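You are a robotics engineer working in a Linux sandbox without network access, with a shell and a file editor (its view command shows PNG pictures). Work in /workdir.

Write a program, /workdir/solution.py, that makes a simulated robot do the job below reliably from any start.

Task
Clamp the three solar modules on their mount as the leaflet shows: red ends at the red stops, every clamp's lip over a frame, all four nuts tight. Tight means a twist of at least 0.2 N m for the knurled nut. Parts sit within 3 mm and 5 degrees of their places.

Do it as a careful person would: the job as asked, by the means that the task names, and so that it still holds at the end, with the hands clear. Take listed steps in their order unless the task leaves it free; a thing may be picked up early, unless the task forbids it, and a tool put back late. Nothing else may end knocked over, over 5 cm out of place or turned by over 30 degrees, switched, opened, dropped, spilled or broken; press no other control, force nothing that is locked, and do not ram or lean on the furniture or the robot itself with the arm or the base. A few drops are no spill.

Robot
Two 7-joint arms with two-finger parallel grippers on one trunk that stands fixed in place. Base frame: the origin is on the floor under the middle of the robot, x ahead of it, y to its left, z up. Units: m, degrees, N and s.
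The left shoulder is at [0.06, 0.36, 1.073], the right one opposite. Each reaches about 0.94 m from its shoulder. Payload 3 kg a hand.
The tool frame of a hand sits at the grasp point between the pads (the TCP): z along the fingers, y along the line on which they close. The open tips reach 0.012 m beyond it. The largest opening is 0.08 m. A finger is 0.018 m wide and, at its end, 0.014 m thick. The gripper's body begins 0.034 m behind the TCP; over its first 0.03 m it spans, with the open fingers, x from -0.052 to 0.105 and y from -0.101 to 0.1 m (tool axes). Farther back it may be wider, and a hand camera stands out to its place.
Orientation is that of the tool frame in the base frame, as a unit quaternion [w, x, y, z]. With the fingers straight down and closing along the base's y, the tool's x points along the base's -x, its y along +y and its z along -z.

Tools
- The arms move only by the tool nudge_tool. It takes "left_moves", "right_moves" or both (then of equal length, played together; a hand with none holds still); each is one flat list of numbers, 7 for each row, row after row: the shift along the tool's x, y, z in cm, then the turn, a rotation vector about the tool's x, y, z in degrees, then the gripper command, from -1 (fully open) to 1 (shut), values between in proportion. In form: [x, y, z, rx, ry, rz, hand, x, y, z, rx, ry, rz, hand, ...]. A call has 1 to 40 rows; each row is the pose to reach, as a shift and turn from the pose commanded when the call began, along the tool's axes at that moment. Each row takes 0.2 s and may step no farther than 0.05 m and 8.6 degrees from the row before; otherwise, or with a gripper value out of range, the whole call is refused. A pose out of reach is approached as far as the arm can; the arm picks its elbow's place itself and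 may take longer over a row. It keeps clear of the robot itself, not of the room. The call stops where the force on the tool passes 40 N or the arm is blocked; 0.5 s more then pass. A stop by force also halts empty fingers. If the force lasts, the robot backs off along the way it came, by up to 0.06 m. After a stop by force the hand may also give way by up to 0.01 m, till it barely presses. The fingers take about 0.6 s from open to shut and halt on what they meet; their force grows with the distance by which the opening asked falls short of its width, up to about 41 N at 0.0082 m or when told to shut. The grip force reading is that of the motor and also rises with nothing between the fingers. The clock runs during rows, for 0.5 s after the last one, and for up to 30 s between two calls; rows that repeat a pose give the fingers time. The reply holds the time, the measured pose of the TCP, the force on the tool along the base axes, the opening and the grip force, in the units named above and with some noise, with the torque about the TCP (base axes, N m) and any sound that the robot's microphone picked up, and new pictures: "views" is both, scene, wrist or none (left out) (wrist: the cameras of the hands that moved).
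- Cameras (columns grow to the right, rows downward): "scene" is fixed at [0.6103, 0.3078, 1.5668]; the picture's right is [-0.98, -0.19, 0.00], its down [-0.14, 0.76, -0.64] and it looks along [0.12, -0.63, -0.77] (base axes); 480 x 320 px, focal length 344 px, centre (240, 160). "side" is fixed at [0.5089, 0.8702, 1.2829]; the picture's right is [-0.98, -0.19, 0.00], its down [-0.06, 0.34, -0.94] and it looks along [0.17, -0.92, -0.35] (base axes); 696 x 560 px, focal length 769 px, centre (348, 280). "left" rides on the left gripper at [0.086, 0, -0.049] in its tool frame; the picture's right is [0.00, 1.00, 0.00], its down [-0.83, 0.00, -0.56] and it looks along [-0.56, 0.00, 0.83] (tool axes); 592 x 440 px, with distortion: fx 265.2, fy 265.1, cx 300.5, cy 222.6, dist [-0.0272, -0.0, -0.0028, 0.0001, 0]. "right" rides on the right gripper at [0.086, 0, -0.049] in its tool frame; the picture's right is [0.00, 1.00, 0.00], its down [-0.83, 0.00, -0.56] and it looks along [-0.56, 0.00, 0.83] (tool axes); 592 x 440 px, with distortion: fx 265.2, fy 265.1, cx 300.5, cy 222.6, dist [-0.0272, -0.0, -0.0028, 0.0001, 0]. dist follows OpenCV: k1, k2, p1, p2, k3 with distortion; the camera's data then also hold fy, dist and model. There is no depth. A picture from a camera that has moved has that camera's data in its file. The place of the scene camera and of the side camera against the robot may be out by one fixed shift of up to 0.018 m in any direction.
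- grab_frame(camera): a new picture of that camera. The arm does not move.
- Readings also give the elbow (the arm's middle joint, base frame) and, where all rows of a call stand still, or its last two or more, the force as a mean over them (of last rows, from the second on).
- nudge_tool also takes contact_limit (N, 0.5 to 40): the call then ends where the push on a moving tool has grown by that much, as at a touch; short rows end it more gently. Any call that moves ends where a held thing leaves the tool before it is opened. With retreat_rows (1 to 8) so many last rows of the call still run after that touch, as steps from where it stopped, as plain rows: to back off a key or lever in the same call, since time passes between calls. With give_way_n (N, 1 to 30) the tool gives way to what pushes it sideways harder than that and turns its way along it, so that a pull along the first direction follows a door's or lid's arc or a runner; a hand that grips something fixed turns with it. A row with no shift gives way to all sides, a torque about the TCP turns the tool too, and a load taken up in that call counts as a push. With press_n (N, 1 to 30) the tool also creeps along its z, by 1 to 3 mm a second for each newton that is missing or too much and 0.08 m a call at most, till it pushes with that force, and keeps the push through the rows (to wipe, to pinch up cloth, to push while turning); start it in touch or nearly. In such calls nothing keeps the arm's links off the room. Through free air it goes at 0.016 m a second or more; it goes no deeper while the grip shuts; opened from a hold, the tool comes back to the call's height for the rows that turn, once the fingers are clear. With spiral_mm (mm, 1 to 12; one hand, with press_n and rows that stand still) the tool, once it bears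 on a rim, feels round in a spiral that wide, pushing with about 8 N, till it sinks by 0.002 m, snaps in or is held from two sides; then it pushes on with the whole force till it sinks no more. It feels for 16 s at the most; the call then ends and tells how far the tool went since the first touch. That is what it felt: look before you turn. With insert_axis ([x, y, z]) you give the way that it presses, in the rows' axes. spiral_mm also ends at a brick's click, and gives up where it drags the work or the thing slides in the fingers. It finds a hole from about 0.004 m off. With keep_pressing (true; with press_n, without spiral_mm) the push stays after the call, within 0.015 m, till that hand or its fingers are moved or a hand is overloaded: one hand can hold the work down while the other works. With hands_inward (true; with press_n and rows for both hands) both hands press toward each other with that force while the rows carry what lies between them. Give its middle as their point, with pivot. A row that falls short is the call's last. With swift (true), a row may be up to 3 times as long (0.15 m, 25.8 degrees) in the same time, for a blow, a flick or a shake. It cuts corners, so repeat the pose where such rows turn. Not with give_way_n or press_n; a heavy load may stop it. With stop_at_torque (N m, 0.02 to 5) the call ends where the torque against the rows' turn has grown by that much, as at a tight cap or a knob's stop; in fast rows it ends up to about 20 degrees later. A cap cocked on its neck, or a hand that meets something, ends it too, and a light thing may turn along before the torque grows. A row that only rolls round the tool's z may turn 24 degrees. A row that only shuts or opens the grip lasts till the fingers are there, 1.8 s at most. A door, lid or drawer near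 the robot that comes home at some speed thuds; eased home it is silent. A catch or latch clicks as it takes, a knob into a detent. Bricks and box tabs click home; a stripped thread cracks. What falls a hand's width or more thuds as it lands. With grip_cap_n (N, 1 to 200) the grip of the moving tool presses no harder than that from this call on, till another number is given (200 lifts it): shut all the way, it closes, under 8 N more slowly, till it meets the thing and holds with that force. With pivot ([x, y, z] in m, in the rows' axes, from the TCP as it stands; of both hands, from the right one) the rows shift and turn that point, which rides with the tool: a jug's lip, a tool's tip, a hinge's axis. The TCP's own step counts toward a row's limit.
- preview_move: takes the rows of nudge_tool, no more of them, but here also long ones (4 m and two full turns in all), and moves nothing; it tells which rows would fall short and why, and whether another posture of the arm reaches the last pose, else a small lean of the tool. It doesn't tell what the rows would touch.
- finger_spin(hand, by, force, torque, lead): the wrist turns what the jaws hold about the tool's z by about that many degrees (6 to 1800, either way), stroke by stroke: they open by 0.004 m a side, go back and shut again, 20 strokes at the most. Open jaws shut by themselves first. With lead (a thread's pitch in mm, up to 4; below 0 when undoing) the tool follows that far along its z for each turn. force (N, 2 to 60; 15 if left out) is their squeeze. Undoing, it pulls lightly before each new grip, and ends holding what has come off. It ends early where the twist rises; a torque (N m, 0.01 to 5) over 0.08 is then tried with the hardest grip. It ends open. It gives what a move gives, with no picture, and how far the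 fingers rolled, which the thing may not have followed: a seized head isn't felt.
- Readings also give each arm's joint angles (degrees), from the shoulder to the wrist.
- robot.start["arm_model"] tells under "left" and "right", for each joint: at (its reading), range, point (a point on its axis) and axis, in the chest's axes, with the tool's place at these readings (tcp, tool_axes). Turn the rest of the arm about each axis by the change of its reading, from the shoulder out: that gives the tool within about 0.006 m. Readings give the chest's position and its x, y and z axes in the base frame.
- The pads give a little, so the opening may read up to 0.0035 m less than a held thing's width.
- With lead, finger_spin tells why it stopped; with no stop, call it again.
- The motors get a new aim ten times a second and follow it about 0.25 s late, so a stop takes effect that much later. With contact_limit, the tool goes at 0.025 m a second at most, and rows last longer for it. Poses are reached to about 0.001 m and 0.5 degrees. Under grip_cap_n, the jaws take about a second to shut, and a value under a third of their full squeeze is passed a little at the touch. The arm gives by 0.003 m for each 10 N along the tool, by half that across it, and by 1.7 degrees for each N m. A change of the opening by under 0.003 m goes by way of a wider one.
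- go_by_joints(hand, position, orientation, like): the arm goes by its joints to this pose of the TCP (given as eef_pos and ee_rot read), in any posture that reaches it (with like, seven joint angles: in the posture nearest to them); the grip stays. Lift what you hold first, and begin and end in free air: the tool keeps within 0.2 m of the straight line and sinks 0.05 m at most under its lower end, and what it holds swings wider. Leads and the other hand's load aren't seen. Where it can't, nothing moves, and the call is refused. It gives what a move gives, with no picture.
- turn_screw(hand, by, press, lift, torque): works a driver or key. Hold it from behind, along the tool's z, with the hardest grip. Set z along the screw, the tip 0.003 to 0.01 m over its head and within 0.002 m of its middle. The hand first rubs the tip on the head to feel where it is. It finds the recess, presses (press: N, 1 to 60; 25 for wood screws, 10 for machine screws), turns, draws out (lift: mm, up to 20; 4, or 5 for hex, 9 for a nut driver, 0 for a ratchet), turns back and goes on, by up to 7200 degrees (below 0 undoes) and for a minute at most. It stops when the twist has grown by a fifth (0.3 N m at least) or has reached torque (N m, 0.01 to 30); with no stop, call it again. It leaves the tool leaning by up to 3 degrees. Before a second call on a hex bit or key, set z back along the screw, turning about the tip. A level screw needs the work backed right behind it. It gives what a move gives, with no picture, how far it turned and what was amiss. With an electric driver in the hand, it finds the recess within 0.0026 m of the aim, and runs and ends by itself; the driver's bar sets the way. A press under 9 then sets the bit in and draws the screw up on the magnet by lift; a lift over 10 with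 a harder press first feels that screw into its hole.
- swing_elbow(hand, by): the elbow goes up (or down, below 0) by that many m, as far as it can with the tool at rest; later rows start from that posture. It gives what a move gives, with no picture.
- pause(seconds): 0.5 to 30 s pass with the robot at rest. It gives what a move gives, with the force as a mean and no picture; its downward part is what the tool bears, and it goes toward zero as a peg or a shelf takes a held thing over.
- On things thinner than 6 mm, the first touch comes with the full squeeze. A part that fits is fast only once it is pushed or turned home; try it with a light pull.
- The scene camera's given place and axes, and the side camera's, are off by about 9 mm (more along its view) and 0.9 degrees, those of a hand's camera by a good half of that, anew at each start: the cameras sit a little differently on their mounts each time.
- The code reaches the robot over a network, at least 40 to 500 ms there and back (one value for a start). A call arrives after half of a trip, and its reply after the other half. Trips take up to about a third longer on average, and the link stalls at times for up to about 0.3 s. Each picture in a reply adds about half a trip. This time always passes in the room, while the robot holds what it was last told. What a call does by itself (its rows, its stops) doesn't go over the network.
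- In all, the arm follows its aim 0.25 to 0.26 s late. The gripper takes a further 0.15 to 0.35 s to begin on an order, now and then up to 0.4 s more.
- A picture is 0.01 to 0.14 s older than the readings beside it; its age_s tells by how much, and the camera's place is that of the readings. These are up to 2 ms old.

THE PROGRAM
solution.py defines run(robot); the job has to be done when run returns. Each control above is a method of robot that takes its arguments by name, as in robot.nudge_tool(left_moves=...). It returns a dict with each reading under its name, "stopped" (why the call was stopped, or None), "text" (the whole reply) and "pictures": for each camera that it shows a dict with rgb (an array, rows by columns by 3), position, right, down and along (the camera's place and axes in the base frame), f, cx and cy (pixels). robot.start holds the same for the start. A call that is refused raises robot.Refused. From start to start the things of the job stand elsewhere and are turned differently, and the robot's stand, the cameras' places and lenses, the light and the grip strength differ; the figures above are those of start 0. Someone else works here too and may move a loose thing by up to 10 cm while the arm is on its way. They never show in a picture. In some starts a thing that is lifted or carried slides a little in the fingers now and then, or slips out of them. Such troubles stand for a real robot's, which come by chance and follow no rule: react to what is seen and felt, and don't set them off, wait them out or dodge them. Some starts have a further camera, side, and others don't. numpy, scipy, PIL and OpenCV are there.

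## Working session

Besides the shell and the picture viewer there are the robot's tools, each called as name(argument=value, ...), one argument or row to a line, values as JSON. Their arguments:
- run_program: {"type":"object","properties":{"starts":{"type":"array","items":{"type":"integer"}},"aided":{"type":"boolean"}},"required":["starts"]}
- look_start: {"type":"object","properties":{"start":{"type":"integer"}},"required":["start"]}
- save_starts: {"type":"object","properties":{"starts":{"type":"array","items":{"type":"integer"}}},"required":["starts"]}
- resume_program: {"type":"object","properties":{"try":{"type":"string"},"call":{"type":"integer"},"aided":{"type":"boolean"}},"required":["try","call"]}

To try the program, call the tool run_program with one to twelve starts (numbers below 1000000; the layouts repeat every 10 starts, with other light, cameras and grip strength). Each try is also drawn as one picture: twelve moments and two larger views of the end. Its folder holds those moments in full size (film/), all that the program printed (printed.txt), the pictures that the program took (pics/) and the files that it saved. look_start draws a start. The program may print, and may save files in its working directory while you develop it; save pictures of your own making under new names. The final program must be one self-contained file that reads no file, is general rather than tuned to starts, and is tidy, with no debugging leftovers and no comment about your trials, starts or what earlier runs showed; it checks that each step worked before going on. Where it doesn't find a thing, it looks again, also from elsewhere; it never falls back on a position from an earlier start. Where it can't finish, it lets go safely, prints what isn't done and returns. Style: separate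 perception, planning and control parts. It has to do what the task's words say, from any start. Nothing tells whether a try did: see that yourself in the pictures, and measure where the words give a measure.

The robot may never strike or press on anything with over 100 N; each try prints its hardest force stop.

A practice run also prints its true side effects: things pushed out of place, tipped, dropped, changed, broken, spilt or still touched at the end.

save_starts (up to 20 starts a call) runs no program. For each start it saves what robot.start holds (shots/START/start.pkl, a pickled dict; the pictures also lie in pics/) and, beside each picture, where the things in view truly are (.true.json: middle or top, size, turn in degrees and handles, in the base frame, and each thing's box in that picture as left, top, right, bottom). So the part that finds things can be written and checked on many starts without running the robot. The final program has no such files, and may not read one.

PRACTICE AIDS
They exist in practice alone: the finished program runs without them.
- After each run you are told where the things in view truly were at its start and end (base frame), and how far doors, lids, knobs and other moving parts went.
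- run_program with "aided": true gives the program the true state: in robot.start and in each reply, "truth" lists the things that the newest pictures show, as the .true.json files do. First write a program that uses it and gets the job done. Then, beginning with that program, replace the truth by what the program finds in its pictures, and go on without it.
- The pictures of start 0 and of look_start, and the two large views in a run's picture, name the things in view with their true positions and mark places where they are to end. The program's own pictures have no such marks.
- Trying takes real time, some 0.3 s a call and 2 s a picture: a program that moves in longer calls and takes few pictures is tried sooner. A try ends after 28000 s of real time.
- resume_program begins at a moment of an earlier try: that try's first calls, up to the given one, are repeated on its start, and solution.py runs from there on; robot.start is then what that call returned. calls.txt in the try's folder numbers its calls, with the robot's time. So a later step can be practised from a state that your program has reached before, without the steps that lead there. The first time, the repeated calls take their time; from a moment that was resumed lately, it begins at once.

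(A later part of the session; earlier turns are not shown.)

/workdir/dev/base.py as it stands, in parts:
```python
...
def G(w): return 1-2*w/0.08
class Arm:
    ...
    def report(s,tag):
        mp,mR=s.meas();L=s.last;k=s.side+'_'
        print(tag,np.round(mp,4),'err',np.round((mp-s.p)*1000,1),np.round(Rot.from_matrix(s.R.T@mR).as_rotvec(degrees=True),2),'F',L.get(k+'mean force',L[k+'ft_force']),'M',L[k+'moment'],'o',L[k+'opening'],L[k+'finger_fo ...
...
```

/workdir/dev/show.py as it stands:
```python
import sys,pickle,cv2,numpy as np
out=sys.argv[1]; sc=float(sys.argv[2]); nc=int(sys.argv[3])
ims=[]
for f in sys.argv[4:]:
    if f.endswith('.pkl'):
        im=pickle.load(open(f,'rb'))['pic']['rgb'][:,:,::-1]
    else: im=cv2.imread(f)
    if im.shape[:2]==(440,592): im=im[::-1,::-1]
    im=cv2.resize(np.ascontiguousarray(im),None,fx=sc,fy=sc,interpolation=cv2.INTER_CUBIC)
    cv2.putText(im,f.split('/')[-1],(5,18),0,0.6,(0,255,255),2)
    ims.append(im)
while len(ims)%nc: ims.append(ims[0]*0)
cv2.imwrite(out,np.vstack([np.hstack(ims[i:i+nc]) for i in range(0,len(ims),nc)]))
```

View /workdir/view/a.png

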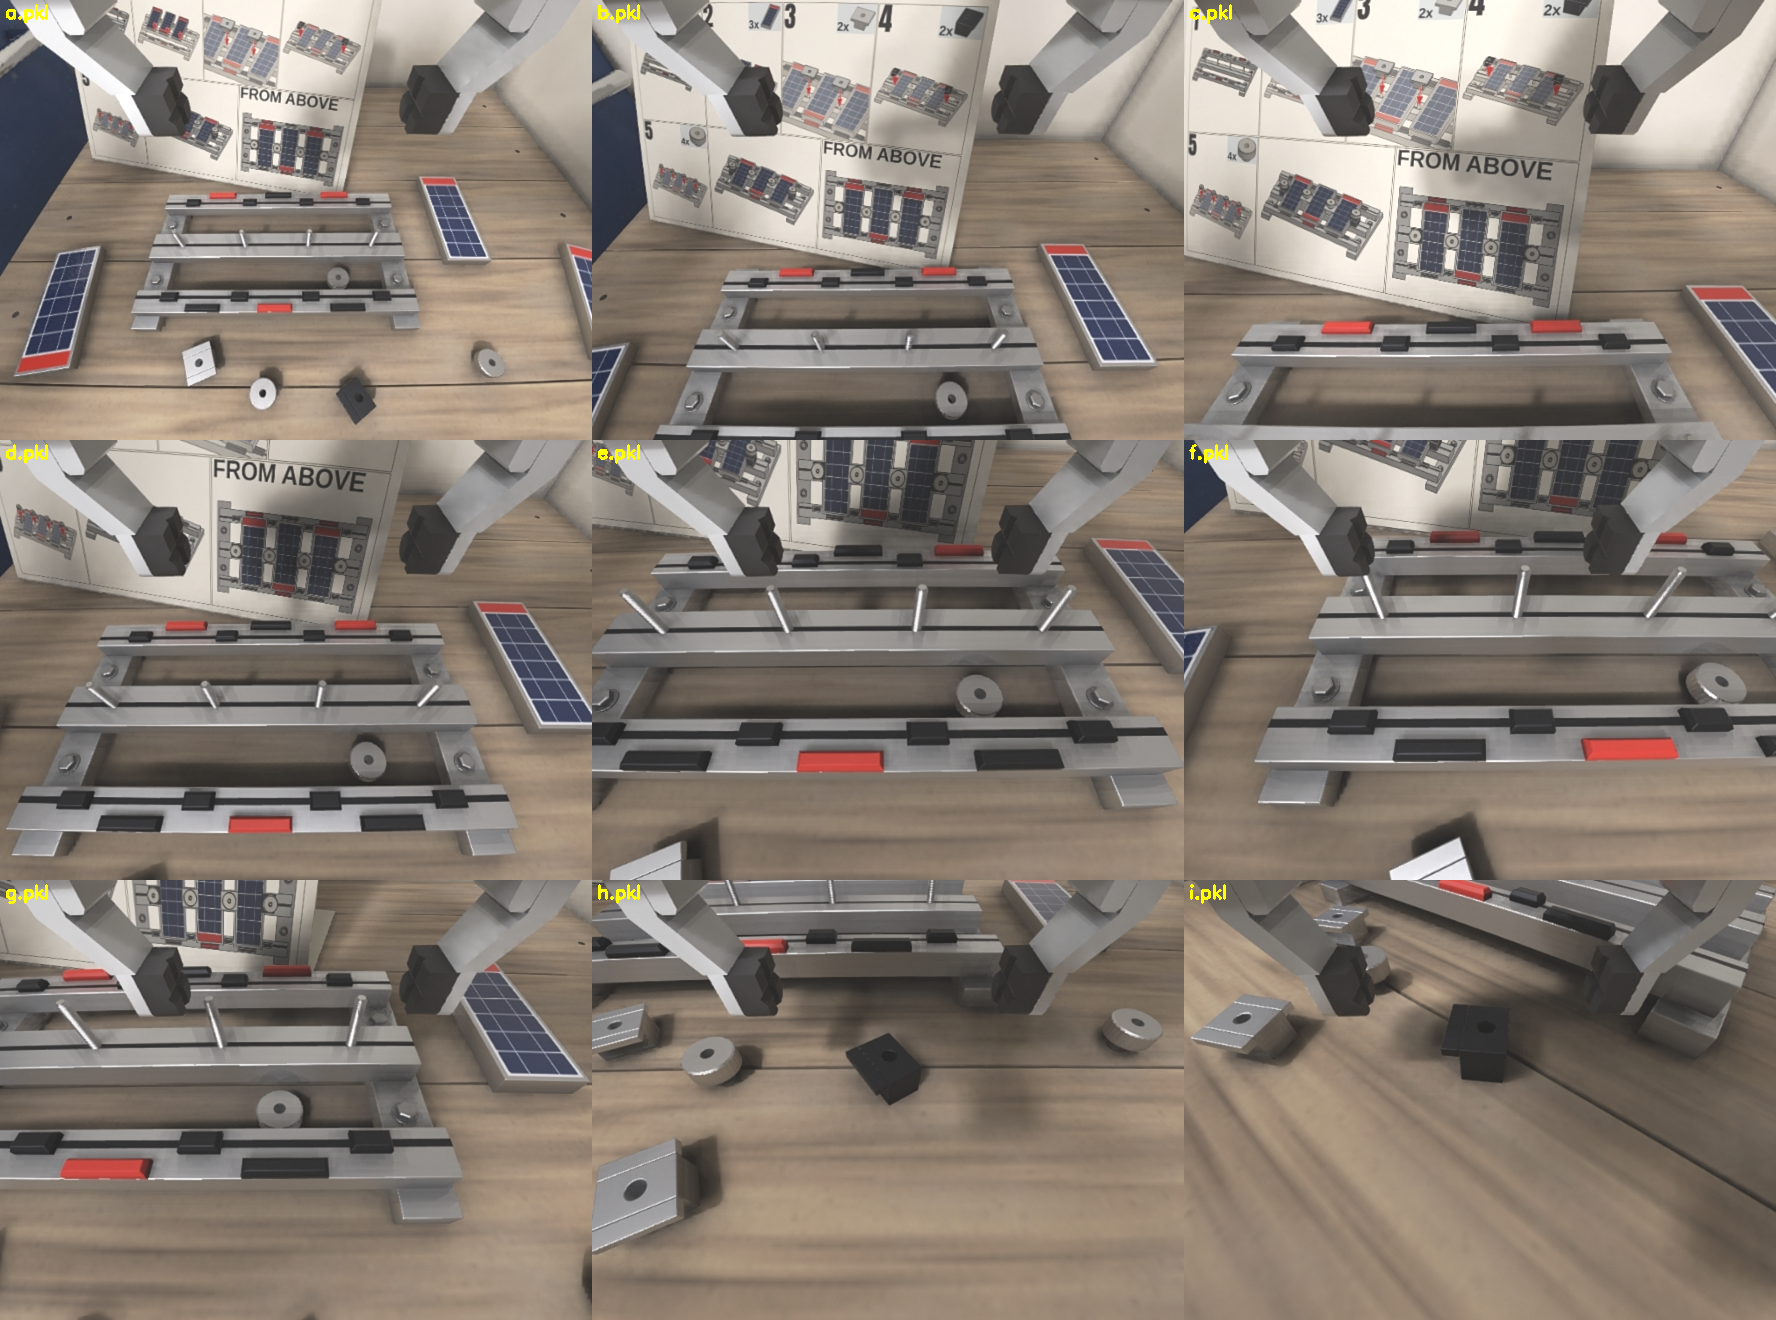

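View /workdir/start0/pics/000_scene.png

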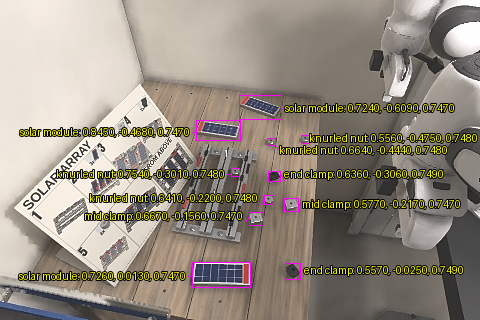

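```bash
cd /workdir; python - <<'E'
import pickle,numpy as np,json,glob
for s in range(20):
    st=pickle.load(open(f'shots/{s}/start.pkl','rb'))
    T={}
    for f in glob.glob(f'shots/{s}/pics/*.true.json'):
        j=json.load(open(f))
        L=j if isinstance(j,list) else j.get('things',j)
        for t in L: T[(t['name'],tuple(t['centre']))]=t
    print(s,list(st['pictures']),st['left_eef_pos'],st['right_eef_pos'],len(T))
    if s<10 or s==10:
        for k in sorted(T): print('    ',k[0],k[1][:2],T[k]['yaw'],end=';')
        print()
E
python dev/show.py view/a.png 1.0 4 shots/{0,1,2,3,4,5,6,7,8,9,10,11}/pics/000_scene.png
```

```text
0 ['scene', 'right', 'left', 'side'] [0.4087, -0.0392, 1.0701] [0.3878, -0.4354, 1.0274] 11
     end clamp (0.557, -0.025) 45.0;     end clamp (0.636, -0.306) 123.0;     knurled nut (0.556, -0.475) -130.0;     knurled nut (0.641, -0.22) 105.0;     knurled nut (0.664, -0.444) 22.0;     knurled nut (0.754, -0.301) 36.0;     mid clamp (0.577, -0.217) -155.0;     mid clamp (0.667, -0.156) -158.0;     solar module (0.724, -0.609) -108.0;     solar module (0.726, 0.013) 99.0;     solar module (0.845, -0.468) -91.0;
1 ['scene', 'right', 'left', 'side'] [0.4822, -0.053, 1.0202] [0.4096, -0.3936, 1.0263] 11
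     end clamp (0.561, -0.284) -124.0;     end clamp (0.866, 0.063) 44.0;     knurled nut (0.577, -0.509) 42.0;     knurled nut (0.608, -0.439) 51.0;     knurled nut (0.625, -0.325) 16.0;     knurled nut (0.674, -0.248) -12.0;     mid clamp (0.561, -0.015) -179.0;     mid clamp (0.639, -0.12) 79.0;     solar module (0.712, -0.447) -91.0;     solar module (0.75, -0.585) -29.0;     solar module (0.818, -0.027) 83.0;
2 ['scene', 'right', 'left', 'side'] [0.6378, 0.0004, 1.0976] [0.4588, -0.5171, 1.0054] 11
     end clamp (0.567, 0.08) 135.0;     end clamp (0.691, -0.214) 2.0;     knurled nut (0.612, -0.379) 51.0;     knurled nut (0.625, -0.295) -111.0;     knurled nut (0.671, -0.464) -131.0;     knurled nut (0.696, -0.271) -2.0;     mid clamp (0.602, -0.203) -19.0;     mid clamp (0.609, -0.08) -45.0;     solar module (0.687, 0.008) -97.0;     solar module (0.75, -0.579) -18.0;     solar module (0.795, -0.429) 105.0;
3 ['scene', 'right', 'left', 'side'] [0.4819, 0.056, 1.0409] [0.4134, -0.3857, 1.1049] 11
     end clamp (0.623, -0.009) -154.0;     end clamp (0.625, -0.195) 71.0;     knurled nut (0.584, -0.369) -171.0;     knurled nut (0.613, -0.317) -120.0;     knurled nut (0.643, -0.373) 123.0;     knurled nut (0.758, -0.214) 103.0;     mid clamp (0.599, -0.098) 115.0;     mid clamp (0.685, -0.082) -73.0;     solar module (0.742, -0.538) -88.0;     solar module (0.804, 0.063) 128.0;     solar module (0.828, -0.416) -65.0;
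4 ['scene', 'right', 'left', 'side'] [0.6481, 0.1211, 1.1059] [0.4455, -0.3433, 1.0225] 11
     end clamp (0.674, -0.015) -153.0;     end clamp (0.676, -0.204) 87.0;     knurled nut (0.572, -0.285) 161.0;     knurled nut (0.577, -0.39) 49.0;     knurled nut (0.605, -0.201) 166.0;     knurled nut (0.644, -0.369) 162.0;     mid clamp (0.617, 0.048) 159.0;     mid clamp (0.652, -0.152) 94.0;     solar module (0.693, -0.477) 83.0;     solar module (0.779, -0.598) -64.0;     solar module (0.837, 0.028) -160.0;
5 ['scene', 'right', 'left', 'side'] [0.5516, 0.0012, 1.0547] [0.4366, -0.3326, 1.083] 11
     end clamp (0.624, 0.09) 140.0;     end clamp (0.694, -0.285) -173.0;     knurled nut (0.549, -0.374) -160.0;     knurled nut (0.55, -0.226) -37.0;     knurled nut (0.551, -0.297) 161.0;     knurled nut (0.623, -0.407) -87.0;     mid clamp (0.587, 0.004) 146.0;     mid clamp (0.691, -0.203) 18.0;     solar module (0.744, -0.568) 158.0;     solar module (0.795, -0.431) -106.0;     solar module (0.847, 0.043) -106.0;
6 ['scene', 'right', 'left', 'side'] [0.5843, 0.0338, 1.0471] [0.4142, -0.4647, 1.071] 11
     end clamp (0.557, -0.195) 77.0;     end clamp (0.563, 0.06) 54.0;     knurled nut (0.611, -0.336) -164.0;     knurled nut (0.668, -0.449) 67.0;     knurled nut (0.751, -0.319) 85.0;     knurled nut (0.756, -0.145) 91.0;     mid clamp (0.59, -0.027) -157.0;     mid clamp (0.601, -0.103) 30.0;     solar module (0.731, -0.551) 111.0;     solar module (0.826, 0.043) 116.0;     solar module (0.906, -0.463) -90.0;
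7 ['scene', 'right', 'left', 'side'] [0.5451, 0.029, 1.0797] [0.4079, -0.4015, 1.06] 11
     end clamp (0.631, -0.041) -40.0;     end clamp (0.644, -0.226) 41.0;     knurled nut (0.573, -0.253) 58.0;     knurled nut (0.593, -0.427) -171.0;     knurled nut (0.614, -0.35) -73.0;     knurled nut (0.632, -0.283) 93.0;     mid clamp (0.545, -0.073) 5.0;     mid clamp (0.654, -0.157) -83.0;     solar module (0.688, -0.588) -140.0;     solar module (0.703, -0.443) -88.0;     solar module (0.751, 0.014) -133.0;
8 ['scene', 'right', 'left', 'side'] [0.4089, 0.0358, 1.0771] [0.5073, -0.3227, 1.0751] 11
     end clamp (0.58, -0.154) 156.0;     end clamp (0.673, 0.13) -65.0;     knurled nut (0.632, -0.26) -4.0;     knurled nut (0.645, -0.185) 148.0;     knurled nut (0.684, -0.267) -118.0;     knurled nut (0.755, -0.2) -135.0;     mid clamp (0.654, -0.111) 100.0;     mid clamp (0.683, 0.005) 106.0;     solar module (0.776, -0.393) -85.0;     solar module (0.848, -0.48) -87.0;     solar module (0.863, 0.066) 35.0;
9 ['scene', 'right', 'left', 'side'] [0.5151, 0.0833, 1.0301] [0.5079, -0.4014, 1.0844] 11
     end clamp (0.6, 0.077) -152.0;     end clamp (0.653, -0.106) 80.0;     knurled nut (0.552, -0.358) -93.0;     knurled nut (0.619, -0.265) 56.0;     knurled nut (0.646, -0.176) 126.0;     knurled nut (0.669, -0.418) -92.0;     mid clamp (0.67, -0.04) 17.0;     mid clamp (0.868, -0.032) -13.0;     solar module (0.655, -0.596) 158.0;     solar module (0.802, -0.462) -71.0;     solar module (0.832, 0.049) -96.0;
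10 ['scene', 'right', 'left', 'side'] [0.6362, -0.0042, 1.1046] [0.3535, -0.3789, 1.1068] 11
     end clamp (0.557, -0.025) 45.0;     end clamp (0.636, -0.306) 123.0;     knurled nut (0.556, -0.475) -130.0;     knurled nut (0.641, -0.22) 105.0;     knurled nut (0.664, -0.444) 22.0;     knurled nut (0.754, -0.301) 36.0;     mid clamp (0.577, -0.217) -155.0;     mid clamp (0.667, -0.156) -158.0;     solar module (0.724, -0.609) -108.0;     solar module (0.726, 0.013) 99.0;     solar module (0.845, -0.468) -91.0;
11 ['scene', 'right', 'left', 'side'] [0.4089, -0.0354, 1.0648] [0.4593, -0.5211, 1.1072] 11
12 ['scene', 'right', 'left', 'side'] [0.5385, 0.0283, 1.0249] [0.471, -0.4717, 1.0266] 11
13 ['scene', 'right', 'left', 'side'] [0.4846, 0.0203, 1.0755] [0.4542, -0.4259, 1.0166] 11
14 ['scene', 'right', 'left', 'side'] [0.6721, 0.122, 1.0789] [0.4504, -0.3134, 1.0961] 11
15 ['scene', 'right', 'left', 'side'] [0.6622, 0.0169, 1.0223] [0.5138, -0.4052, 1.067] 11
16 ['scene', 'right', 'left', 'side'] [0.6565, -0.0021, 1.0734] [0.4178, -0.4631, 1.0839] 11
17 ['scene', 'right', 'left', 'side'] [0.4824, 0.0516, 1.0047] [0.3697, -0.4172, 1.0842] 11
18 ['scene', 'right', 'left', 'side'] [0.515, 0.0817, 1.0119] [0.4043, -0.333, 1.0439] 11
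19 ['scene', 'right', 'left', 'side'] [0.4851, 0.0042, 1.0051] [0.3809, -0.4025, 1.0081] 11
```

View /workdir/view/a.png

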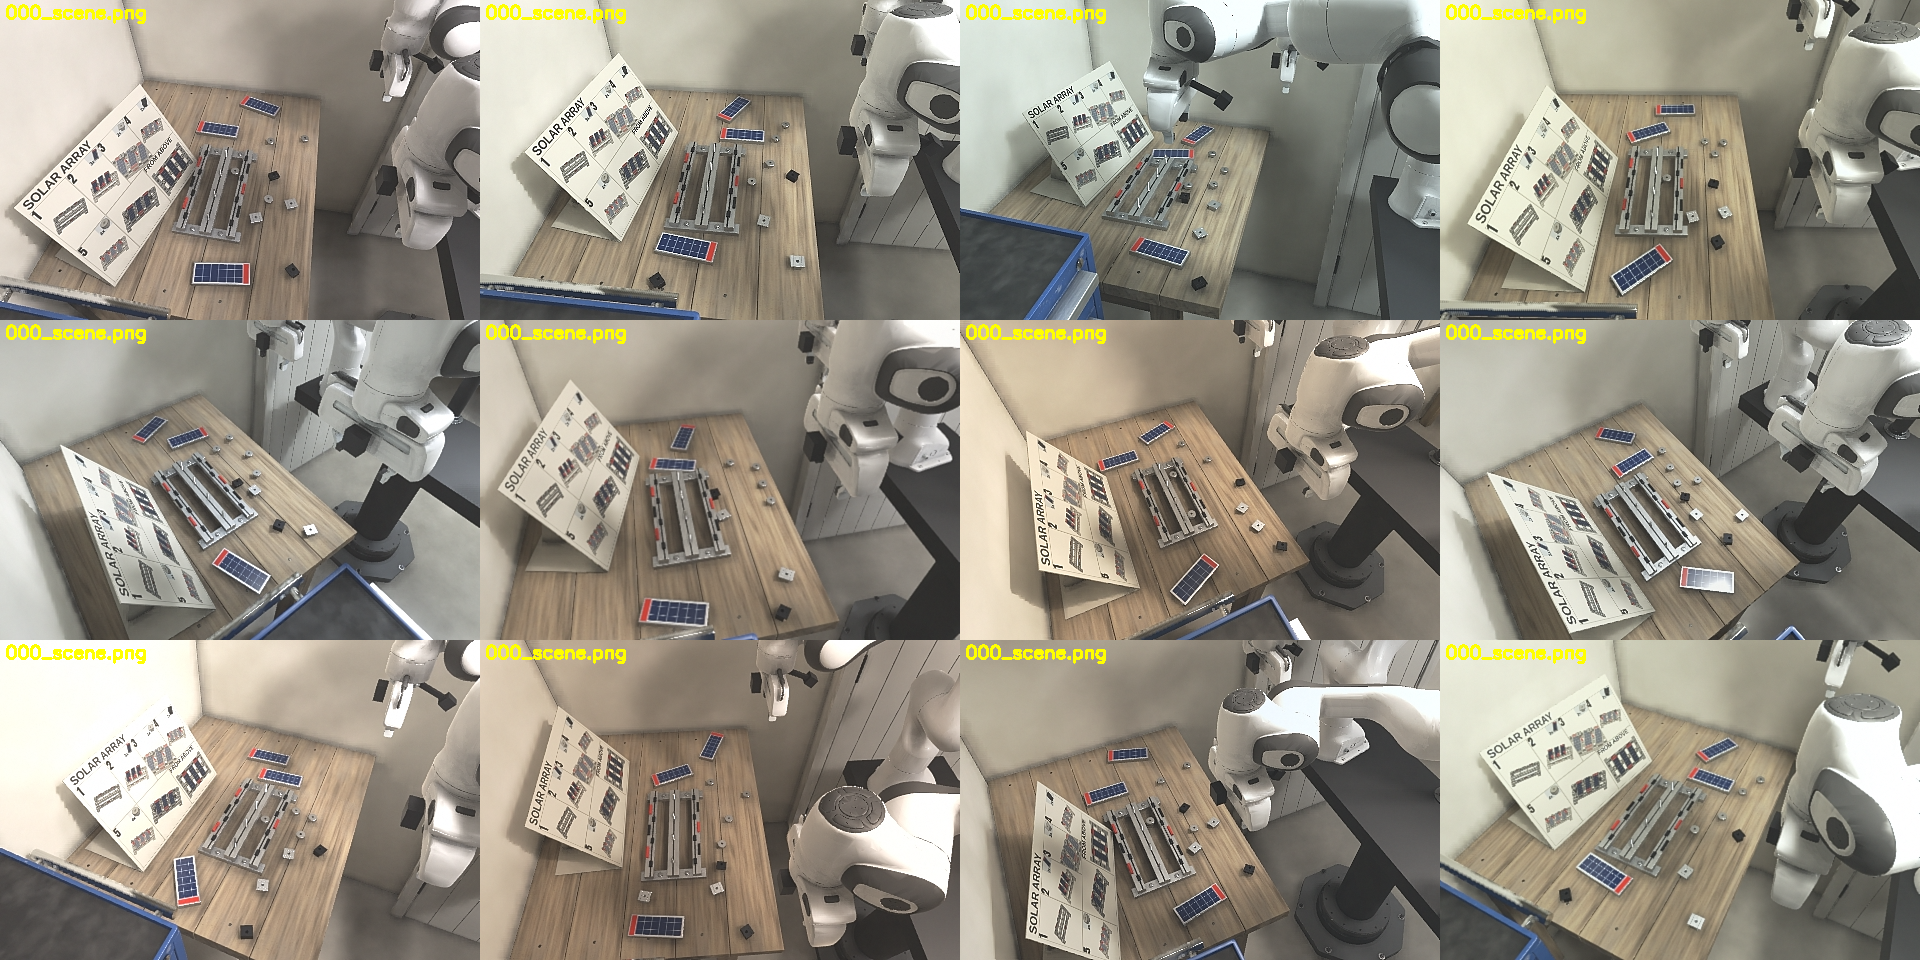

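```bash
cd /workdir; cat runs/009_start0/printed.txt | cut -c1-330 | tail -40; tail -22 runs/009_start0/calls.txt | cut -c1-200
cat dev/base.py > solution.py; cat >> solution.py <<'E'
def raw(a,rows,tag,**kw):
    a.last=a.r.nudge_tool(right_moves=[float(x) for r in rows for x in r],**kw)
    a.report(tag); print('     ',a.last['right_joint angles'][6],{k:v for k,v in a.last.items() if k not in a.r.start and 'mean force' not in k})
def nutz(a,name):
    r=a.r.grab_frame(camera='right')
    print('   NUT',[(t['centre'],t['yaw'],t['tilt']) for t in r['truth'] if t['name']=='knurled nut' and t['centre'][2]>0.77])
def run(robot):
    a=Arm(robot,'right',1)
    raw(a,[[0,0,0,0,0,0,1]]*2,'press',press_n=5,spiral_mm=3); nutz(a,'')
    op,cl=G(0.033),G(0.0225)
    raw(a,[[0,0,0,0,0,24*i,1] for i in range(1,5)],'first turn',stop_at_torque=0.1)
    for k in range(11):
        rows=[[0,0,0,0,0,0,op]]+[[0,0,0,0,0,-24*i,op] for i in range(1,13)]+[[0,0,0.08,0,0,-288,op],[0,0,0.08,0,0,-288,cl]]+[[0,0,0.08,0,0,-24*i,cl] for i in range(11,-1,-1)]
        raw(a,rows,f'stroke{k}',stop_at_torque=0.1)
        if a.last['stopped']: nutz(a,''); break
    raw(a,[[0,0,0,0,0,0,op]]+[[0,0,0,0,0,-24*i,op] for i in range(1,7)]+[[0,0,0,0,0,-144,op],[0,0,0,0,0,-144,1]]+[[0,0,0,0,0,-144,1]]*3,'regrip'); print(a.last['text'])
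    nutz(a,'')
    for k in range(14):
        raw(a,[[0,0,0,0,0,4*i,1] for i in range(1,3)]+[[0,0,0,0,0,8,1]]*3,'tight%d'%k)
        if k%2: nutz(a,'')
        if abs(a.last['right_moment'][2])>0.8: break
    print(a.last['text'])
    a.last=robot.pause(seconds=1); print(a.last['text'])
E
```

```text
stroke3 [ 0.7901 -0.1925  0.8092] err [ -0.2   0.  -17.6] [-0.21 -0.11 96.28] F [-1.0, 0.3, 0.8] M [0.0, 0.01, 0.0] o 0.0241 6.2 t 306.4 
      [23.0, 56.2, -14.2, 72.5, 14.6, 52.8, 102.3] {}
stroke4 [ 0.79   -0.1922  0.8088] err [ -0.3   0.3 -18. ] [-0.33 -0.24 96.6 ] F [0.3, 1.0, 0.8] M [-0.02, 0.01, -0.02] o 0.0248 10.9 t 313.7 
      [22.8, 56.0, -13.9, 72.8, 14.3, 52.4, 102.7] {}
   NUT [([0.79, -0.192, 0.798], 22.0, 0)]
stroke5 [ 0.7899 -0.1927  0.8072] err [ -0.4  -0.2 -19.6] [-8.000e-02 -1.100e-01  9.644e+01] F [-4.3, -1.1, -0.8] M [-0.04, 0.06, -0.01] o 0.0239 6.5 t 321.7 
      [23.8, 56.6, -15.4, 72.3, 15.8, 53.0, 101.8] {}
stroke6 [ 0.7901 -0.1921  0.8065] err [ -0.2   0.4 -20.3] [-3.300e-01  2.000e-02  9.644e+01] F [0.2, -0.2, 0.6] M [0.04, 0.01, -0.01] o 0.0245 10.9 t 329.3 
      [24.3, 56.7, -16.1, 72.4, 16.8, 52.8, 101.4] {}
stroke7 [ 0.7899 -0.193   0.807 ] err [ -0.4  -0.5 -19.8] [-2.000e-02  5.000e-02 -8.389e+01] F [0.9, 0.3, 1.1] M [-0.01, 0.02, -0.01] o 0.0242 7.1 t 335.6 stopped in row 20 (right hand): the torque grew by the amount asked; the commanded pose is now the measured one
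      [2.7, 56.5, 14.6, 72.3, -15.5, 53.0, -63.7] {'stopped in row 20 (right hand)': 'the torque grew by the amount asked; the commanded pose is now the measured one'}
   NUT [([0.79, -0.193, 0.796], 103.0, 0)]
0.951, 0.0]
right_ft_force: [0.1, 0.3, 0.5]
right_mean force: [0.02, 0.07, 0.28]
right_moment: [0.02, 0.01, -0.01]
right_opening: 0.0379
right_finger_force: 0.1
right_joint angles: [17.6, 55.5, -6.4, 73.0, 6.4, 51.5, 46.0]
right_elbow: [0.3531, -0.2762, 1.1837]
chest position: [0.0001, -0.0002, 1.0729]
chest axes: [[1.0, 0.0, 0.0], [0.0, 1.0, 0.0], [0.0, 0.0, 1.0]]
fingers rolled: 120.0
strokes: 2
spin [ 0.7891 -0.192   0.8053] err [ -1.2   0.5 -21.5] [-0.19 -0.28 36.12] F [0.02, 0.07, 0.28] M [0.02, 0.01, -0.01] o 0.0379 0.1 t 345.9 
   NUT [([0.79, -0.193, 0.796], 68.0, 0)]
0.951, 0.0]
right_ft_force: [0.3, 0.1, 0.1]
right_mean force: [-0.13, 0.14, 0.07]
right_moment: [0.02, 0.01, -0.01]
right_opening: 0.0383
right_finger_force: 0.1
right_joint angles: [17.2, 55.7, -6.1, 72.5, 6.1, 51.8, 46.1]
right_elbow: [0.3547, -0.279, 1.1822]
chest position: [0.0001, -0.0002, 1.0729]
chest axes: [[1.0, 0.0, 0.0], [0.0, 1.0, 0.0], [0.0, 0.0, 1.0]]
fingers rolled: 120.0
strokes: 2
spin [ 0.7906 -0.1933  0.8053] err [  0.3  -0.8 -21.5] [-0.19 -0.17 36.22] F [-0.13, 0.14, 0.07] M [0.02, 0.01, -0.01] o 0.0383 0.1 t 364.5 
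   NUT [([0.79, -0.193, 0.796], 63.0, 0)]
182 264.4 s nudge_tool
183 265.7 s nudge_tool
184 273.5 s nudge_tool
185 273.8 s grab_frame
186 275.6 s nudge_tool
187 275.9 s grab_frame
188 283.2 s nudge_tool
189 283.4 s grab_frame
190 291.7 s nudge_tool
191 292.0 s grab_frame
192 299.3 s nudge_tool
193 306.4 s nudge_tool
194 313.7 s nudge_tool
195 314.0 s grab_frame
196 321.7 s nudge_tool
197 329.3 s nudge_tool
198 335.6 s nudge_tool
199 335.9 s grab_frame
200 345.9 s finger_spin
201 346.2 s grab_frame
202 364.5 s finger_spin
203 364.8 s grab_frame
```

resume_program(
  try="008_start0",
  call=183,
  aided=true,
)

```text
start 0: the program ran to its end; ended at 369 s after 36 calls; force stops 0; side effects: mr nut0 is still touched; picture: runs/010_start0/film.png
truly, at the start (base frame, m): solar module middle [0.726, 0.013, 0.747], turned 99.0 degrees; solar module middle [0.845, -0.468, 0.747], turned -91.0 degrees; solar module middle [0.724, -0.609, 0.747], turned -108.0 degrees; end clamp middle [0.557, -0.025, 0.749], turned 45.0 degrees; mid clamp middle [0.577, -0.217, 0.747], turned -155.0 degrees; mid clamp middle [0.667, -0.156, 0.747], turned -158.0 degrees; end clamp middle [0.636, -0.306, 0.749], turned 123.0 degrees; knurled nut middle [0.641, -0.22, 0.748], turned 105.0 degrees; knurled nut middle [0.664, -0.444, 0.748], turned 22.0 degrees; knurled nut middle [0.754, -0.301, 0.748], turned 36.0 degrees; knurled nut middle [0.556, -0.475, 0.748], turned -130.0 degrees
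truly, at the end (base frame, m): solar module middle [0.79, -0.231, 0.777], turned 90.0 degrees; solar module middle [0.79, -0.155, 0.777], turned -90.0 degrees; solar module middle [0.79, -0.306, 0.777], turned -90.0 degrees; end clamp middle [0.79, -0.122, 0.779], turned -90.0 degrees; mid clamp middle [0.789, -0.192, 0.78], turned -92.0 degrees; mid clamp middle [0.79, -0.268, 0.78], turned 87.0 degrees; end clamp middle [0.789, -0.339, 0.792], turned 90.0 degrees; knurled nut middle [0.79, -0.193, 0.796], turned 26.0 degrees; knurled nut middle [0.664, -0.444, 0.748], turned 22.0 degrees; knurled nut middle [0.579, -0.38, 0.748], turned 36.0 degrees; knurled nut middle [0.556, -0.475, 0.748], turned -130.0 degrees; leaflet middle [1.015, -0.137, 0.873], turned -104.0 degrees
.12] o 0.0234 40.9 t 358.5 
      -130.0 {}
   NUT [([0.79, -0.193, 0.796], 36.0, 0)]
tight10 [ 0.7903 -0.1926  0.8055] err [  0.   -0.1 -21.3] [  -0.38   -0.62 -160.43] F [-0.16, 3.57, 0.25] M [0.17, -0.02, 0.21] o 0.0234 41.2 t 360.7 
      -121.8 {}
tight11 [ 0.7904 -0.1927  0.8057] err [  0.1  -0.2 -21.1] [  -0.38   -0.27 -152.23] F [-2.12, 3.3, -0.45] M [-0.18, 0.21, 0.17] o 0.024 41.3 t 362.5 
      -113.8 {}
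   NUT [([0.79, -0.193, 0.796], 26.0, 0)]
tight12 [ 0.7912 -0.1934  0.8059] err [  0.9  -0.9 -20.9] [-2.4000e-01  6.0000e-02 -1.4399e+02] F [1.08, 0.63, -0.08] M [0.05, 0.05, 0.03] o 0.024 41.4 t 364.7 
      -105.7 {}
tight13 [ 0.791  -0.1934  0.8061] err [  0.7  -0.9 -20.7] [-2.5000e-01 -7.0000e-02 -1.3594e+02] F [-0.17, -1.4, -0.02] M [-0.13, 0.05, -0.04] o 0.0238 40.9 t 366.5 
      -97.8 {}
   NUT [([0.79, -0.192, 0.796], 26.0, 0)]
clock: 366.5
left_eef_pos: [0.3994, 0.2002, 1.1212]
left_ee_rot: [0.0, 0.0, 1.0, 0.0]
left_ft_force: [0.2, 0.0, -0.1]
left_mean force: [-0.25, -0.01, -0.22]
left_moment: [0.0, -0.01, 0.01]
left_opening: 0.08
left_finger_force: 0.1
left_joint angles: [35.6, -33.3, -8.9, 142.9, -5.2, 70.1, 29.9]
left_elbow: [-0.0201, 0.4314, 1.3808]
right_eef_pos: [0.791, -0.1934, 0.8061]
right_ee_rot: [0.001, 0.927, -0.374, 0.0]
right_ft_force: [0.4, -0.6, -0.2]
right_mean force: [-0.17, -1.4, -0.02]
right_moment: [-0.13, 0.05, -0.04]
right_opening: 0.0238
right_finger_force: 40.9
right_joint angles: [-23.6, 78.1, 64.7, 67.9, -68.7, 72.0, -97.8]
right_elbow: [0.3813, -0.4174, 1.1044]
right joints allow a turn about the tool's z of: [220.0, -110.0]
chest position: [0.0002, -0.0002, 1.0729]
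chest axes: [[1.0, 0.0, -0.0001], [0.0, 1.0, 0.0], [0.0001, 0.0, 1.0]]
clock: 368.7
left_eef_pos: [0.3994, 0.2002, 1.1212]
left_ee_rot: [0.0, 0.0, 1.0, 0.0]
left_ft_force: [0.1, -0.2, 0.3]
left_mean force: [0.06, 0.13, -0.12]
left_moment: [-0.01, 0.02, 0.0]
left_opening: 0.08
left_finger_force: 0.0
left_joint angles: [35.6, -33.2, -8.9, 142.9, -5.2, 70.1, 29.9]
left_elbow: [-0.0201, 0.4314, 1.3808]
right_eef_pos: [0.791, -0.1934, 0.8062]
right_ee_rot: [0.002, 0.927, -0.375, 0.0]
right_ft_force: [-2.5, -2.7, -0.3]
right_mean force: [-0.41, -0.99, 0.22]
right_moment: [0.21, -0.15, -0.13]
right_opening: 0.0238
right_finger_force: 41.1
right_joint angles: [-23.5, 78.1, 64.7, 67.8, -68.6, 72.1, -97.7]
right_elbow: [0.3813, -0.4174, 1.1044]
chest position: [0.0002, -0.0002, 1.0729]
chest axes: [[1.0, 0.0, -0.0001], [0.0, 1.0, 0.0], [0.0001, 0.0, 1.0]]
```

```bash
cd /workdir; cat runs/010_start0/printed.txt | cut -c1-260 | grep -v "^left\|^chest" | head -120
```

```text
press [ 0.7901 -0.1925  0.8124] err [ -0.2   0.  -14.4] [ 0.   -0.11  0.  ] F [-0.39, 0.0, 3.1] M [0.01, -0.02, 0.03] o 0.0234 40.9 t 273.5 stopped in row 2 (right hand): it sank and bears again, or is held from two sides; the commanded pose is now the measure
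      14.3 {'the right tool went since the first touch': [0.0, 0.0, 0.0], 'stopped in row 2 (right hand)': 'it sank and bears again, or is held from two sides; the commanded pose is now the measured one'}
   NUT [([0.79, -0.192, 0.802], 105.0, 0)]
first turn [ 0.7898 -0.1927  0.8122] err [ -0.5  -0.2 -14.6] [5.000e-02 2.000e-02 9.563e+01] F [1.4, 0.2, -0.7] M [0.02, 0.21, -0.04] o 0.0234 40.7 t 275.6 
      101.7 {}
stroke0 [ 0.7901 -0.1923  0.8109] err [ -0.2   0.2 -15.9] [-0.21  0.15 96.11] F [0.7, 1.0, -1.3] M [0.03, 0.01, -0.01] o 0.0245 8.8 t 283.6 
      101.4 {}
stroke1 [ 0.7901 -0.1918  0.8108] err [ -0.2   0.7 -16. ] [-0.21 -0.11 96.44] F [-1.5, -1.5, -0.3] M [0.01, 0.01, -0.01] o 0.0241 5.5 t 290.8 
      102.2 {}
stroke2 [ 0.7903 -0.1924  0.8098] err [  0.    0.1 -17. ] [-0.2  -0.24 96.44] F [-1.2, 0.0, -0.7] M [0.01, -0.06, 0.03] o 0.0244 10.7 t 298.1 
      102.3 {}
stroke3 [ 0.7903 -0.1922  0.8093] err [  0.    0.3 -17.5] [-0.2  -0.24 96.76] F [-1.0, 0.1, 0.3] M [0.02, 0.02, -0.03] o 0.024 6.0 t 305.4 
      102.7 {}
stroke4 [ 0.7901 -0.1926  0.8081] err [ -0.2  -0.1 -18.7] [-0.21  0.15 96.28] F [-0.5, 0.2, 0.3] M [0.01, -0.01, 0.0] o 0.0245 10.8 t 312.7 
      101.5 {}
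stroke5 [ 0.7901 -0.1926  0.8077] err [ -0.2  -0.1 -19.1] [-0.33 -0.11 96.44] F [-2.4, -1.3, 0.8] M [-0.03, 0.06, 0.01] o 0.0243 6.4 t 320.2 
      102.1 {}
stroke6 [ 0.7901 -0.1923  0.8062] err [ -0.2   0.2 -20.6] [-7.000e-02  1.500e-01  9.701e+01] F [-4.1, -1.9, -0.1] M [0.01, 0.02, -0.06] o 0.0244 10.7 t 327.4 
      102.7 {}
stroke7 [ 0.7904 -0.1935  0.807 ] err [  0.1  -1.  -19.8] [-1.3000e-01 -2.0000e-02 -1.1346e+02] F [0.8, -0.8, 1.6] M [-0.03, 0.03, -0.01] o 0.0243 5.8 t 333.4 stopped in row 19 (right hand): the torque grew by the amount asked; the commanded pose is now the me
      -90.5 {'stopped in row 19 (right hand)': 'the torque grew by the amount asked; the commanded pose is now the measured one'}
   NUT [([0.79, -0.193, 0.796], 99.0, 0)]
regrip [ 0.7909 -0.1929  0.8053] err [  0.6  -0.4 -21.5] [1.0000e-01 3.0000e-02 1.1188e+02] F [-0.2, -0.3, -0.3] M [-0.01, 0.01, 0.01] o 0.0329 0.1 t 337.8 
      -209.0 {'right hand out of reach, approached as far as the arm can': 'row 7 (row 7: joint 7 at its end (1 is at the shoulder); short by 0.0 m and 10.0 degrees)'}
clock: 337.8
right_eef_pos: [0.7909, -0.1929, 0.8053]
right_ee_rot: [0.002, 0.828, 0.561, -0.001]
right_ft_force: [-0.2, -0.3, -0.3]
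right_moment: [-0.01, 0.01, 0.01]
right_opening: 0.0329
right_finger_force: 0.1
right_joint angles: [-25.1, 82.5, 71.0, 67.3, -75.5, 75.8, -209.0]
right_elbow: [0.3807, -0.4219, 1.0873]
right hand out of reach, approached as far as the arm can: row 7 (row 7: joint 7 at its end (1 is at the shoulder); short by 0.0 m and 10.0 degrees)
right joints allow a turn about the tool's z of: [330.0, 0.0]
   NUT [([0.79, -0.193, 0.796], 99.0, 0)]
tight0 [ 0.7901 -0.1925  0.8053] err [ -0.2   0.  -21.5] [1.2000e-01 3.0000e-02 1.2011e+02] F [0.27, 2.41, -0.12] M [-0.04, 0.0, 0.0] o 0.0239 40.9 t 340.1 
      -200.7 {}
tight1 [ 0.7901 -0.1925  0.8053] err [ -0.2   0.  -21.5] [  0.     0.18 128.01] F [0.09, 3.3, 0.05] M [0.01, 0.01, 0.06] o 0.0239 41.2 t 341.8 
      -192.9 {}
   NUT [([0.79, -0.193, 0.796], 86.0, 0)]
tight2 [ 0.7901 -0.1925  0.8053] err [ -0.2   0.  -21.5] [  0.17   0.18 135.81] F [-3.53, 2.02, -0.15] M [-0.02, -0.07, 0.07] o 0.0239 41.0 t 344.0 
      -185.0 {}
tight3 [ 0.79   -0.1925  0.8053] err [ -0.3   0.  -21.5] [5.0000e-02 3.0000e-02 1.4386e+02] F [-0.52, 2.79, 0.1] M [0.01, -0.02, 0.08] o 0.0239 40.3 t 345.8 
      -176.9 {}
   NUT [([0.79, -0.193, 0.796], 71.0, 0)]
tight4 [ 0.7897 -0.1927  0.8054] err [ -0.6  -0.2 -21.4] [8.000e-02 3.400e-01 1.521e+02] F [-2.68, 2.51, 0.02] M [-0.07, -0.07, 0.07] o 0.0234 41.1 t 348.0 
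      -168.9 {}
tight5 [ 0.7898 -0.1926  0.8054] err [ -0.5  -0.1 -21.4] [  0.43   0.35 160.08] F [0.02, 0.91, 0.09] M [0.04, 0.14, 0.03] o 0.0234 40.6 t 350.6 
      -161.3 {}
   NUT [([0.79, -0.193, 0.796], 64.0, 0)]
tight6 [ 0.7898 -0.1926  0.8054] err [ -0.5  -0.1 -21.4] [-4.0000e-02  3.5000e-01  1.6783e+02] F [-4.5, 1.6, 0.29] M [-0.05, 0.0, 0.12] o 0.0234 40.9 t 352.8 
      -153.4 {}
tight7 [ 0.79   -0.1925  0.8054] err [ -0.3   0.  -21.4] [  0.34   0.53 175.99] F [-3.93, 1.14, 0.31] M [0.06, -0.06, 0.23] o 0.0234 40.7 t 354.6 
      -145.3 {}
   NUT [([0.79, -0.193, 0.796], 50.0, 0)]
tight8 [ 0.79   -0.1925  0.8054] err [ -0.3   0.  -21.4] [  -0.54   -0.52 -175.99] F [-0.07, 2.9, 0.08] M [0.14, -0.05, 0.2] o 0.0234 41.2 t 356.8 
      -137.5 {}
tight9 [ 0.7903 -0.1926  0.8054] err [  0.   -0.1 -21.4] [  -0.54   -0.49 -168.29] F [-3.29, 2.63, -1.93] M [-0.04, 0.14, 0.12] o 0.0234 40.9 t 358.5 
      -130.0 {}
   NUT [([0.79, -0.193, 0.796], 36.0, 0)]
tight10 [ 0.7903 -0.1926  0.8055] err [  0.   -0.1 -21.3] [  -0.38   -0.62 -160.43] F [-0.16, 3.57, 0.25] M [0.17, -0.02, 0.21] o 0.0234 41.2 t 360.7 
      -121.8 {}
tight11 [ 0.7904 -0.1927  0.8057] err [  0.1  -0.2 -21.1] [  -0.38   -0.27 -152.23] F [-2.12, 3.3, -0.45] M [-0.18, 0.21, 0.17] o 0.024 41.3 t 362.5 
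      -113.8 {}
   NUT [([0.79, -0.193, 0.796], 26.0, 0)]
tight12 [ 0.7912 -0.1934  0.8059] err [  0.9  -0.9 -20.9] [-2.4000e-01  6.0000e-02 -1.4399e+02] F [1.08, 0.63, -0.08] M [0.05, 0.05, 0.03] o 0.024 41.4 t 364.7 
      -105.7 {}
tight13 [ 0.791  -0.1934  0.8061] err [  0.7  -0.9 -20.7] [-2.5000e-01 -7.0000e-02 -1.3594e+02] F [-0.17, -1.4, -0.02] M [-0.13, 0.05, -0.04] o 0.0238 40.9 t 366.5 
      -97.8 {}
   NUT [([0.79, -0.192, 0.796], 26.0, 0)]
clock: 366.5
right_eef_pos: [0.791, -0.1934, 0.8061]
right_ee_rot: [0.001, 0.927, -0.374, 0.0]
right_ft_force: [0.4, -0.6, -0.2]
right_mean force: [-0.17, -1.4, -0.02]
right_moment: [-0.13, 0.05, -0.04]
right_opening: 0.0238
right_finger_force: 40.9
right_joint angles: [-23.6, 78.1, 64.7, 67.9, -68.7, 72.0, -97.8]
right_elbow: [0.3813, -0.4174, 1.1044]
right joints allow a turn about the tool's z of: [220.0, -110.0]
clock: 368.7
right_eef_pos: [0.791, -0.1934, 0.8062]
right_ee_rot: [0.002, 0.927, -0.375, 0.0]
right_ft_force: [-2.5, -2.7, -0.3]
right_mean force: [-0.41, -0.99, 0.22]
right_moment: [0.21, -0.15, -0.13]
right_opening: 0.0238
right_finger_force: 41.1
right_joint angles: [-23.5, 78.1, 64.7, 67.8, -68.6, 72.1, -97.7]
right_elbow: [0.3813, -0.4174, 1.1044]
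```

```bash
cd /workdir; tail -40 runs/010_start0/calls.txt | head -16
cat dev/base.py > solution.py; cat >> solution.py <<'E'
def raw(a,rows,tag,**kw):
    a.last=a.r.nudge_tool(right_moves=[float(x) for r in rows for x in r],**kw)
    L=a.last
    print(tag,'t',L['clock'],'j7',L['right_joint angles'][6],'F',L['right_ft_force'],'M',L['right_moment'],L['right_opening'],L['right_finger_force'],{k:str(v)[:60] for k,v in a.last.items() if k not in a.r.start and 'mean force' not in k})
def nutz(a,name):
    r=a.r.grab_frame(camera='right')
    print('   NUT',[(t['centre'],t['yaw'],t['tilt']) for t in r['truth'] if t['name']=='knurled nut' and t['centre'][2]>0.77])
def run(robot):
    a=Arm(robot,'right',1)
    op,cl=G(0.033),G(0.0225)
    nutz(a,'')
    def regrip(back):
        n=int(np.ceil(abs(back)/24)) or 1
        raw(a,[[0,0,0,0,0,0,op]]*2+[[0,0,0,0,0,-back*i/n,op] for i in range(1,n+1)]+[[0,0,0,0,0,-back,1]]*4,'regrip')
    for tq in (0.1,0.15,0.2,0.25,0.3,0.4,0.6):
        j=a.last['right_joint angles'][6]
        regrip(j+60)
        raw(a,[[0,0,0,0,0,3*i,1] for i in range(1,31)],'tight %.2f'%tq,stop_at_torque=tq)
        nutz(a,'')
    regrip(a.last['right_joint angles'][6]+100)
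    raw(a,[[0,0,0,0,0,20*i,1] for i in range(1,10)],'fast'); nutz(a,'')
    a.last=robot.finger_spin(hand='right',by=120,force=60,torque=0.4,lead=1.0)
    print(a.last['text'][-300:]); nutz(a,'')
E
```

```text
180 262.5 s nudge_tool
181 263.9 s nudge_tool
182 265.3 s nudge_tool
183 265.7 s nudge_tool
184 273.5 s nudge_tool
185 273.8 s grab_frame
186 275.6 s nudge_tool
187 283.6 s nudge_tool
188 290.8 s nudge_tool
189 298.1 s nudge_tool
190 305.4 s nudge_tool
191 312.7 s nudge_tool
192 320.2 s nudge_tool
193 327.4 s nudge_tool
194 333.4 s nudge_tool
195 333.8 s grab_frame
```

resume_program(
  try="010_start0",
  call=195,
  aided=true,
)

```text
start 0: the program ran to its end; ended at 419 s after 27 calls; force stops 0; side effects: none; picture: runs/011_start0/film.png
truly, at the start (base frame, m): solar module middle [0.726, 0.013, 0.747], turned 99.0 degrees; solar module middle [0.845, -0.468, 0.747], turned -91.0 degrees; solar module middle [0.724, -0.609, 0.747], turned -108.0 degrees; end clamp middle [0.557, -0.025, 0.749], turned 45.0 degrees; mid clamp middle [0.577, -0.217, 0.747], turned -155.0 degrees; mid clamp middle [0.667, -0.156, 0.747], turned -158.0 degrees; end clamp middle [0.636, -0.306, 0.749], turned 123.0 degrees; knurled nut middle [0.641, -0.22, 0.748], turned 105.0 degrees; knurled nut middle [0.664, -0.444, 0.748], turned 22.0 degrees; knurled nut middle [0.754, -0.301, 0.748], turned 36.0 degrees; knurled nut middle [0.556, -0.475, 0.748], turned -130.0 degrees
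truly, at the end (base frame, m): solar module middle [0.79, -0.231, 0.777], turned 90.0 degrees; solar module middle [0.79, -0.155, 0.777], turned -90.0 degrees; solar module middle [0.79, -0.306, 0.777], turned -90.0 degrees; end clamp middle [0.79, -0.122, 0.779], turned -90.0 degrees; mid clamp middle [0.789, -0.192, 0.78], turned -93.0 degrees; mid clamp middle [0.79, -0.268, 0.78], turned 87.0 degrees; end clamp middle [0.789, -0.339, 0.792], turned 90.0 degrees; knurled nut middle [0.79, -0.193, 0.796], turned 19.0 degrees; knurled nut middle [0.664, -0.444, 0.748], turned 22.0 degrees; knurled nut middle [0.579, -0.38, 0.748], turned 36.0 degrees; knurled nut middle [0.556, -0.475, 0.748], turned -130.0 degrees; leaflet middle [1.015, -0.137, 0.873], turned -104.0 degrees
of": '[180.0, -180.0]', 'stopped in row 8 (right hand)': 'the torque grew by the amount asked; the commanded pose is n'}
   NUT [([0.79, -0.193, 0.796], 71.0, 0)]
regrip t 357.6 j7 -58.4 F [1.5, -0.2, -0.7] M [-0.04, -0.2, 0.07] 0.0238 40.8 {"right joints allow a turn about the tool's z of": '[200.0, -160.0]'}
tight 0.25 t 362.5 j7 -37.1 F [-1.0, 0.9, 0.5] M [0.05, -0.05, -0.1] 0.0238 41.5 {"right joints allow a turn about the tool's z of": '[170.0, -190.0]', 'stopped in row 9 (right hand)': 'the torque grew by the amount asked; the commanded pose is n'}
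   NUT [([0.79, -0.193, 0.796], 47.0, 0)]
regrip t 366.1 j7 -58.2 F [1.1, 0.1, 0.1] M [-0.01, -0.2, 0.08] 0.0241 40.8 {"right joints allow a turn about the tool's z of": '[200.0, -160.0]'}
tight 0.30 t 368.7 j7 -42.3 F [1.3, 0.6, -0.2] M [0.03, 0.15, -0.12] 0.0233 40.7 {"right joints allow a turn about the tool's z of": '[180.0, -180.0]', 'stopped in row 7 (right hand)': 'the torque grew by the amount asked; the commanded pose is n'}
   NUT [([0.79, -0.193, 0.796], 46.0, 0)]
regrip t 372.6 j7 -58.8 F [-1.7, -0.5, 0.6] M [0.02, -0.14, 0.0] 0.0239 40.9 {"right joints allow a turn about the tool's z of": '[200.0, -160.0]'}
tight 0.40 t 376.8 j7 -33.6 F [-1.8, 0.2, 0.9] M [-0.04, 0.07, -0.08] 0.0235 40.8 {"right joints allow a turn about the tool's z of": '[170.0, -190.0]', 'stopped in row 10 (right hand)': 'the torque grew by the amount asked; the commanded pose is n'}
   NUT [([0.79, -0.193, 0.796], 38.0, 0)]
regrip t 380.6 j7 -58.3 F [-4.3, -2.7, 1.4] M [0.01, 0.15, 0.12] 0.0237 41.0 {"right joints allow a turn about the tool's z of": '[200.0, -160.0]'}
tight 0.60 t 389.1 j7 23.9 F [-0.3, -0.3, 0.8] M [-0.02, -0.02, 0.13] 0.0241 41.1 {"right joints allow a turn about the tool's z of": '[110.0, -250.0]'}
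   NUT [([0.79, -0.192, 0.796], 24.0, 0)]
regrip t 394.4 j7 -89.5 F [-2.4, -1.5, 1.7] M [-0.08, 0.2, 0.01] 0.0241 40.8 {"right joints allow a turn about the tool's z of": '[230.0, -130.0]'}
fast t 396.9 j7 75.2 F [0.1, 1.3, 0.4] M [-0.05, 0.1, 0.24] 0.0242 40.6 {"right joints allow a turn about the tool's z of": '[50.0, -310.0]'}
   NUT [([0.79, -0.193, 0.796], 20.0, 0)]
ight_joint angles: [23.8, 56.9, -15.5, 71.9, 15.9, 53.3, 94.4]
right_elbow: [0.3531, -0.2577, 1.1816]
chest position: [0.0001, -0.0002, 1.0729]
chest axes: [[1.0, 0.0, 0.0], [0.0, 1.0, 0.0], [0.0, 0.0, 1.0]]
fingers rolled: 17.0
strokes: 2
stopped: the twist at the wrist rose to the torque asked for
   NUT [([0.79, -0.193, 0.796], 19.0, 0)]
```

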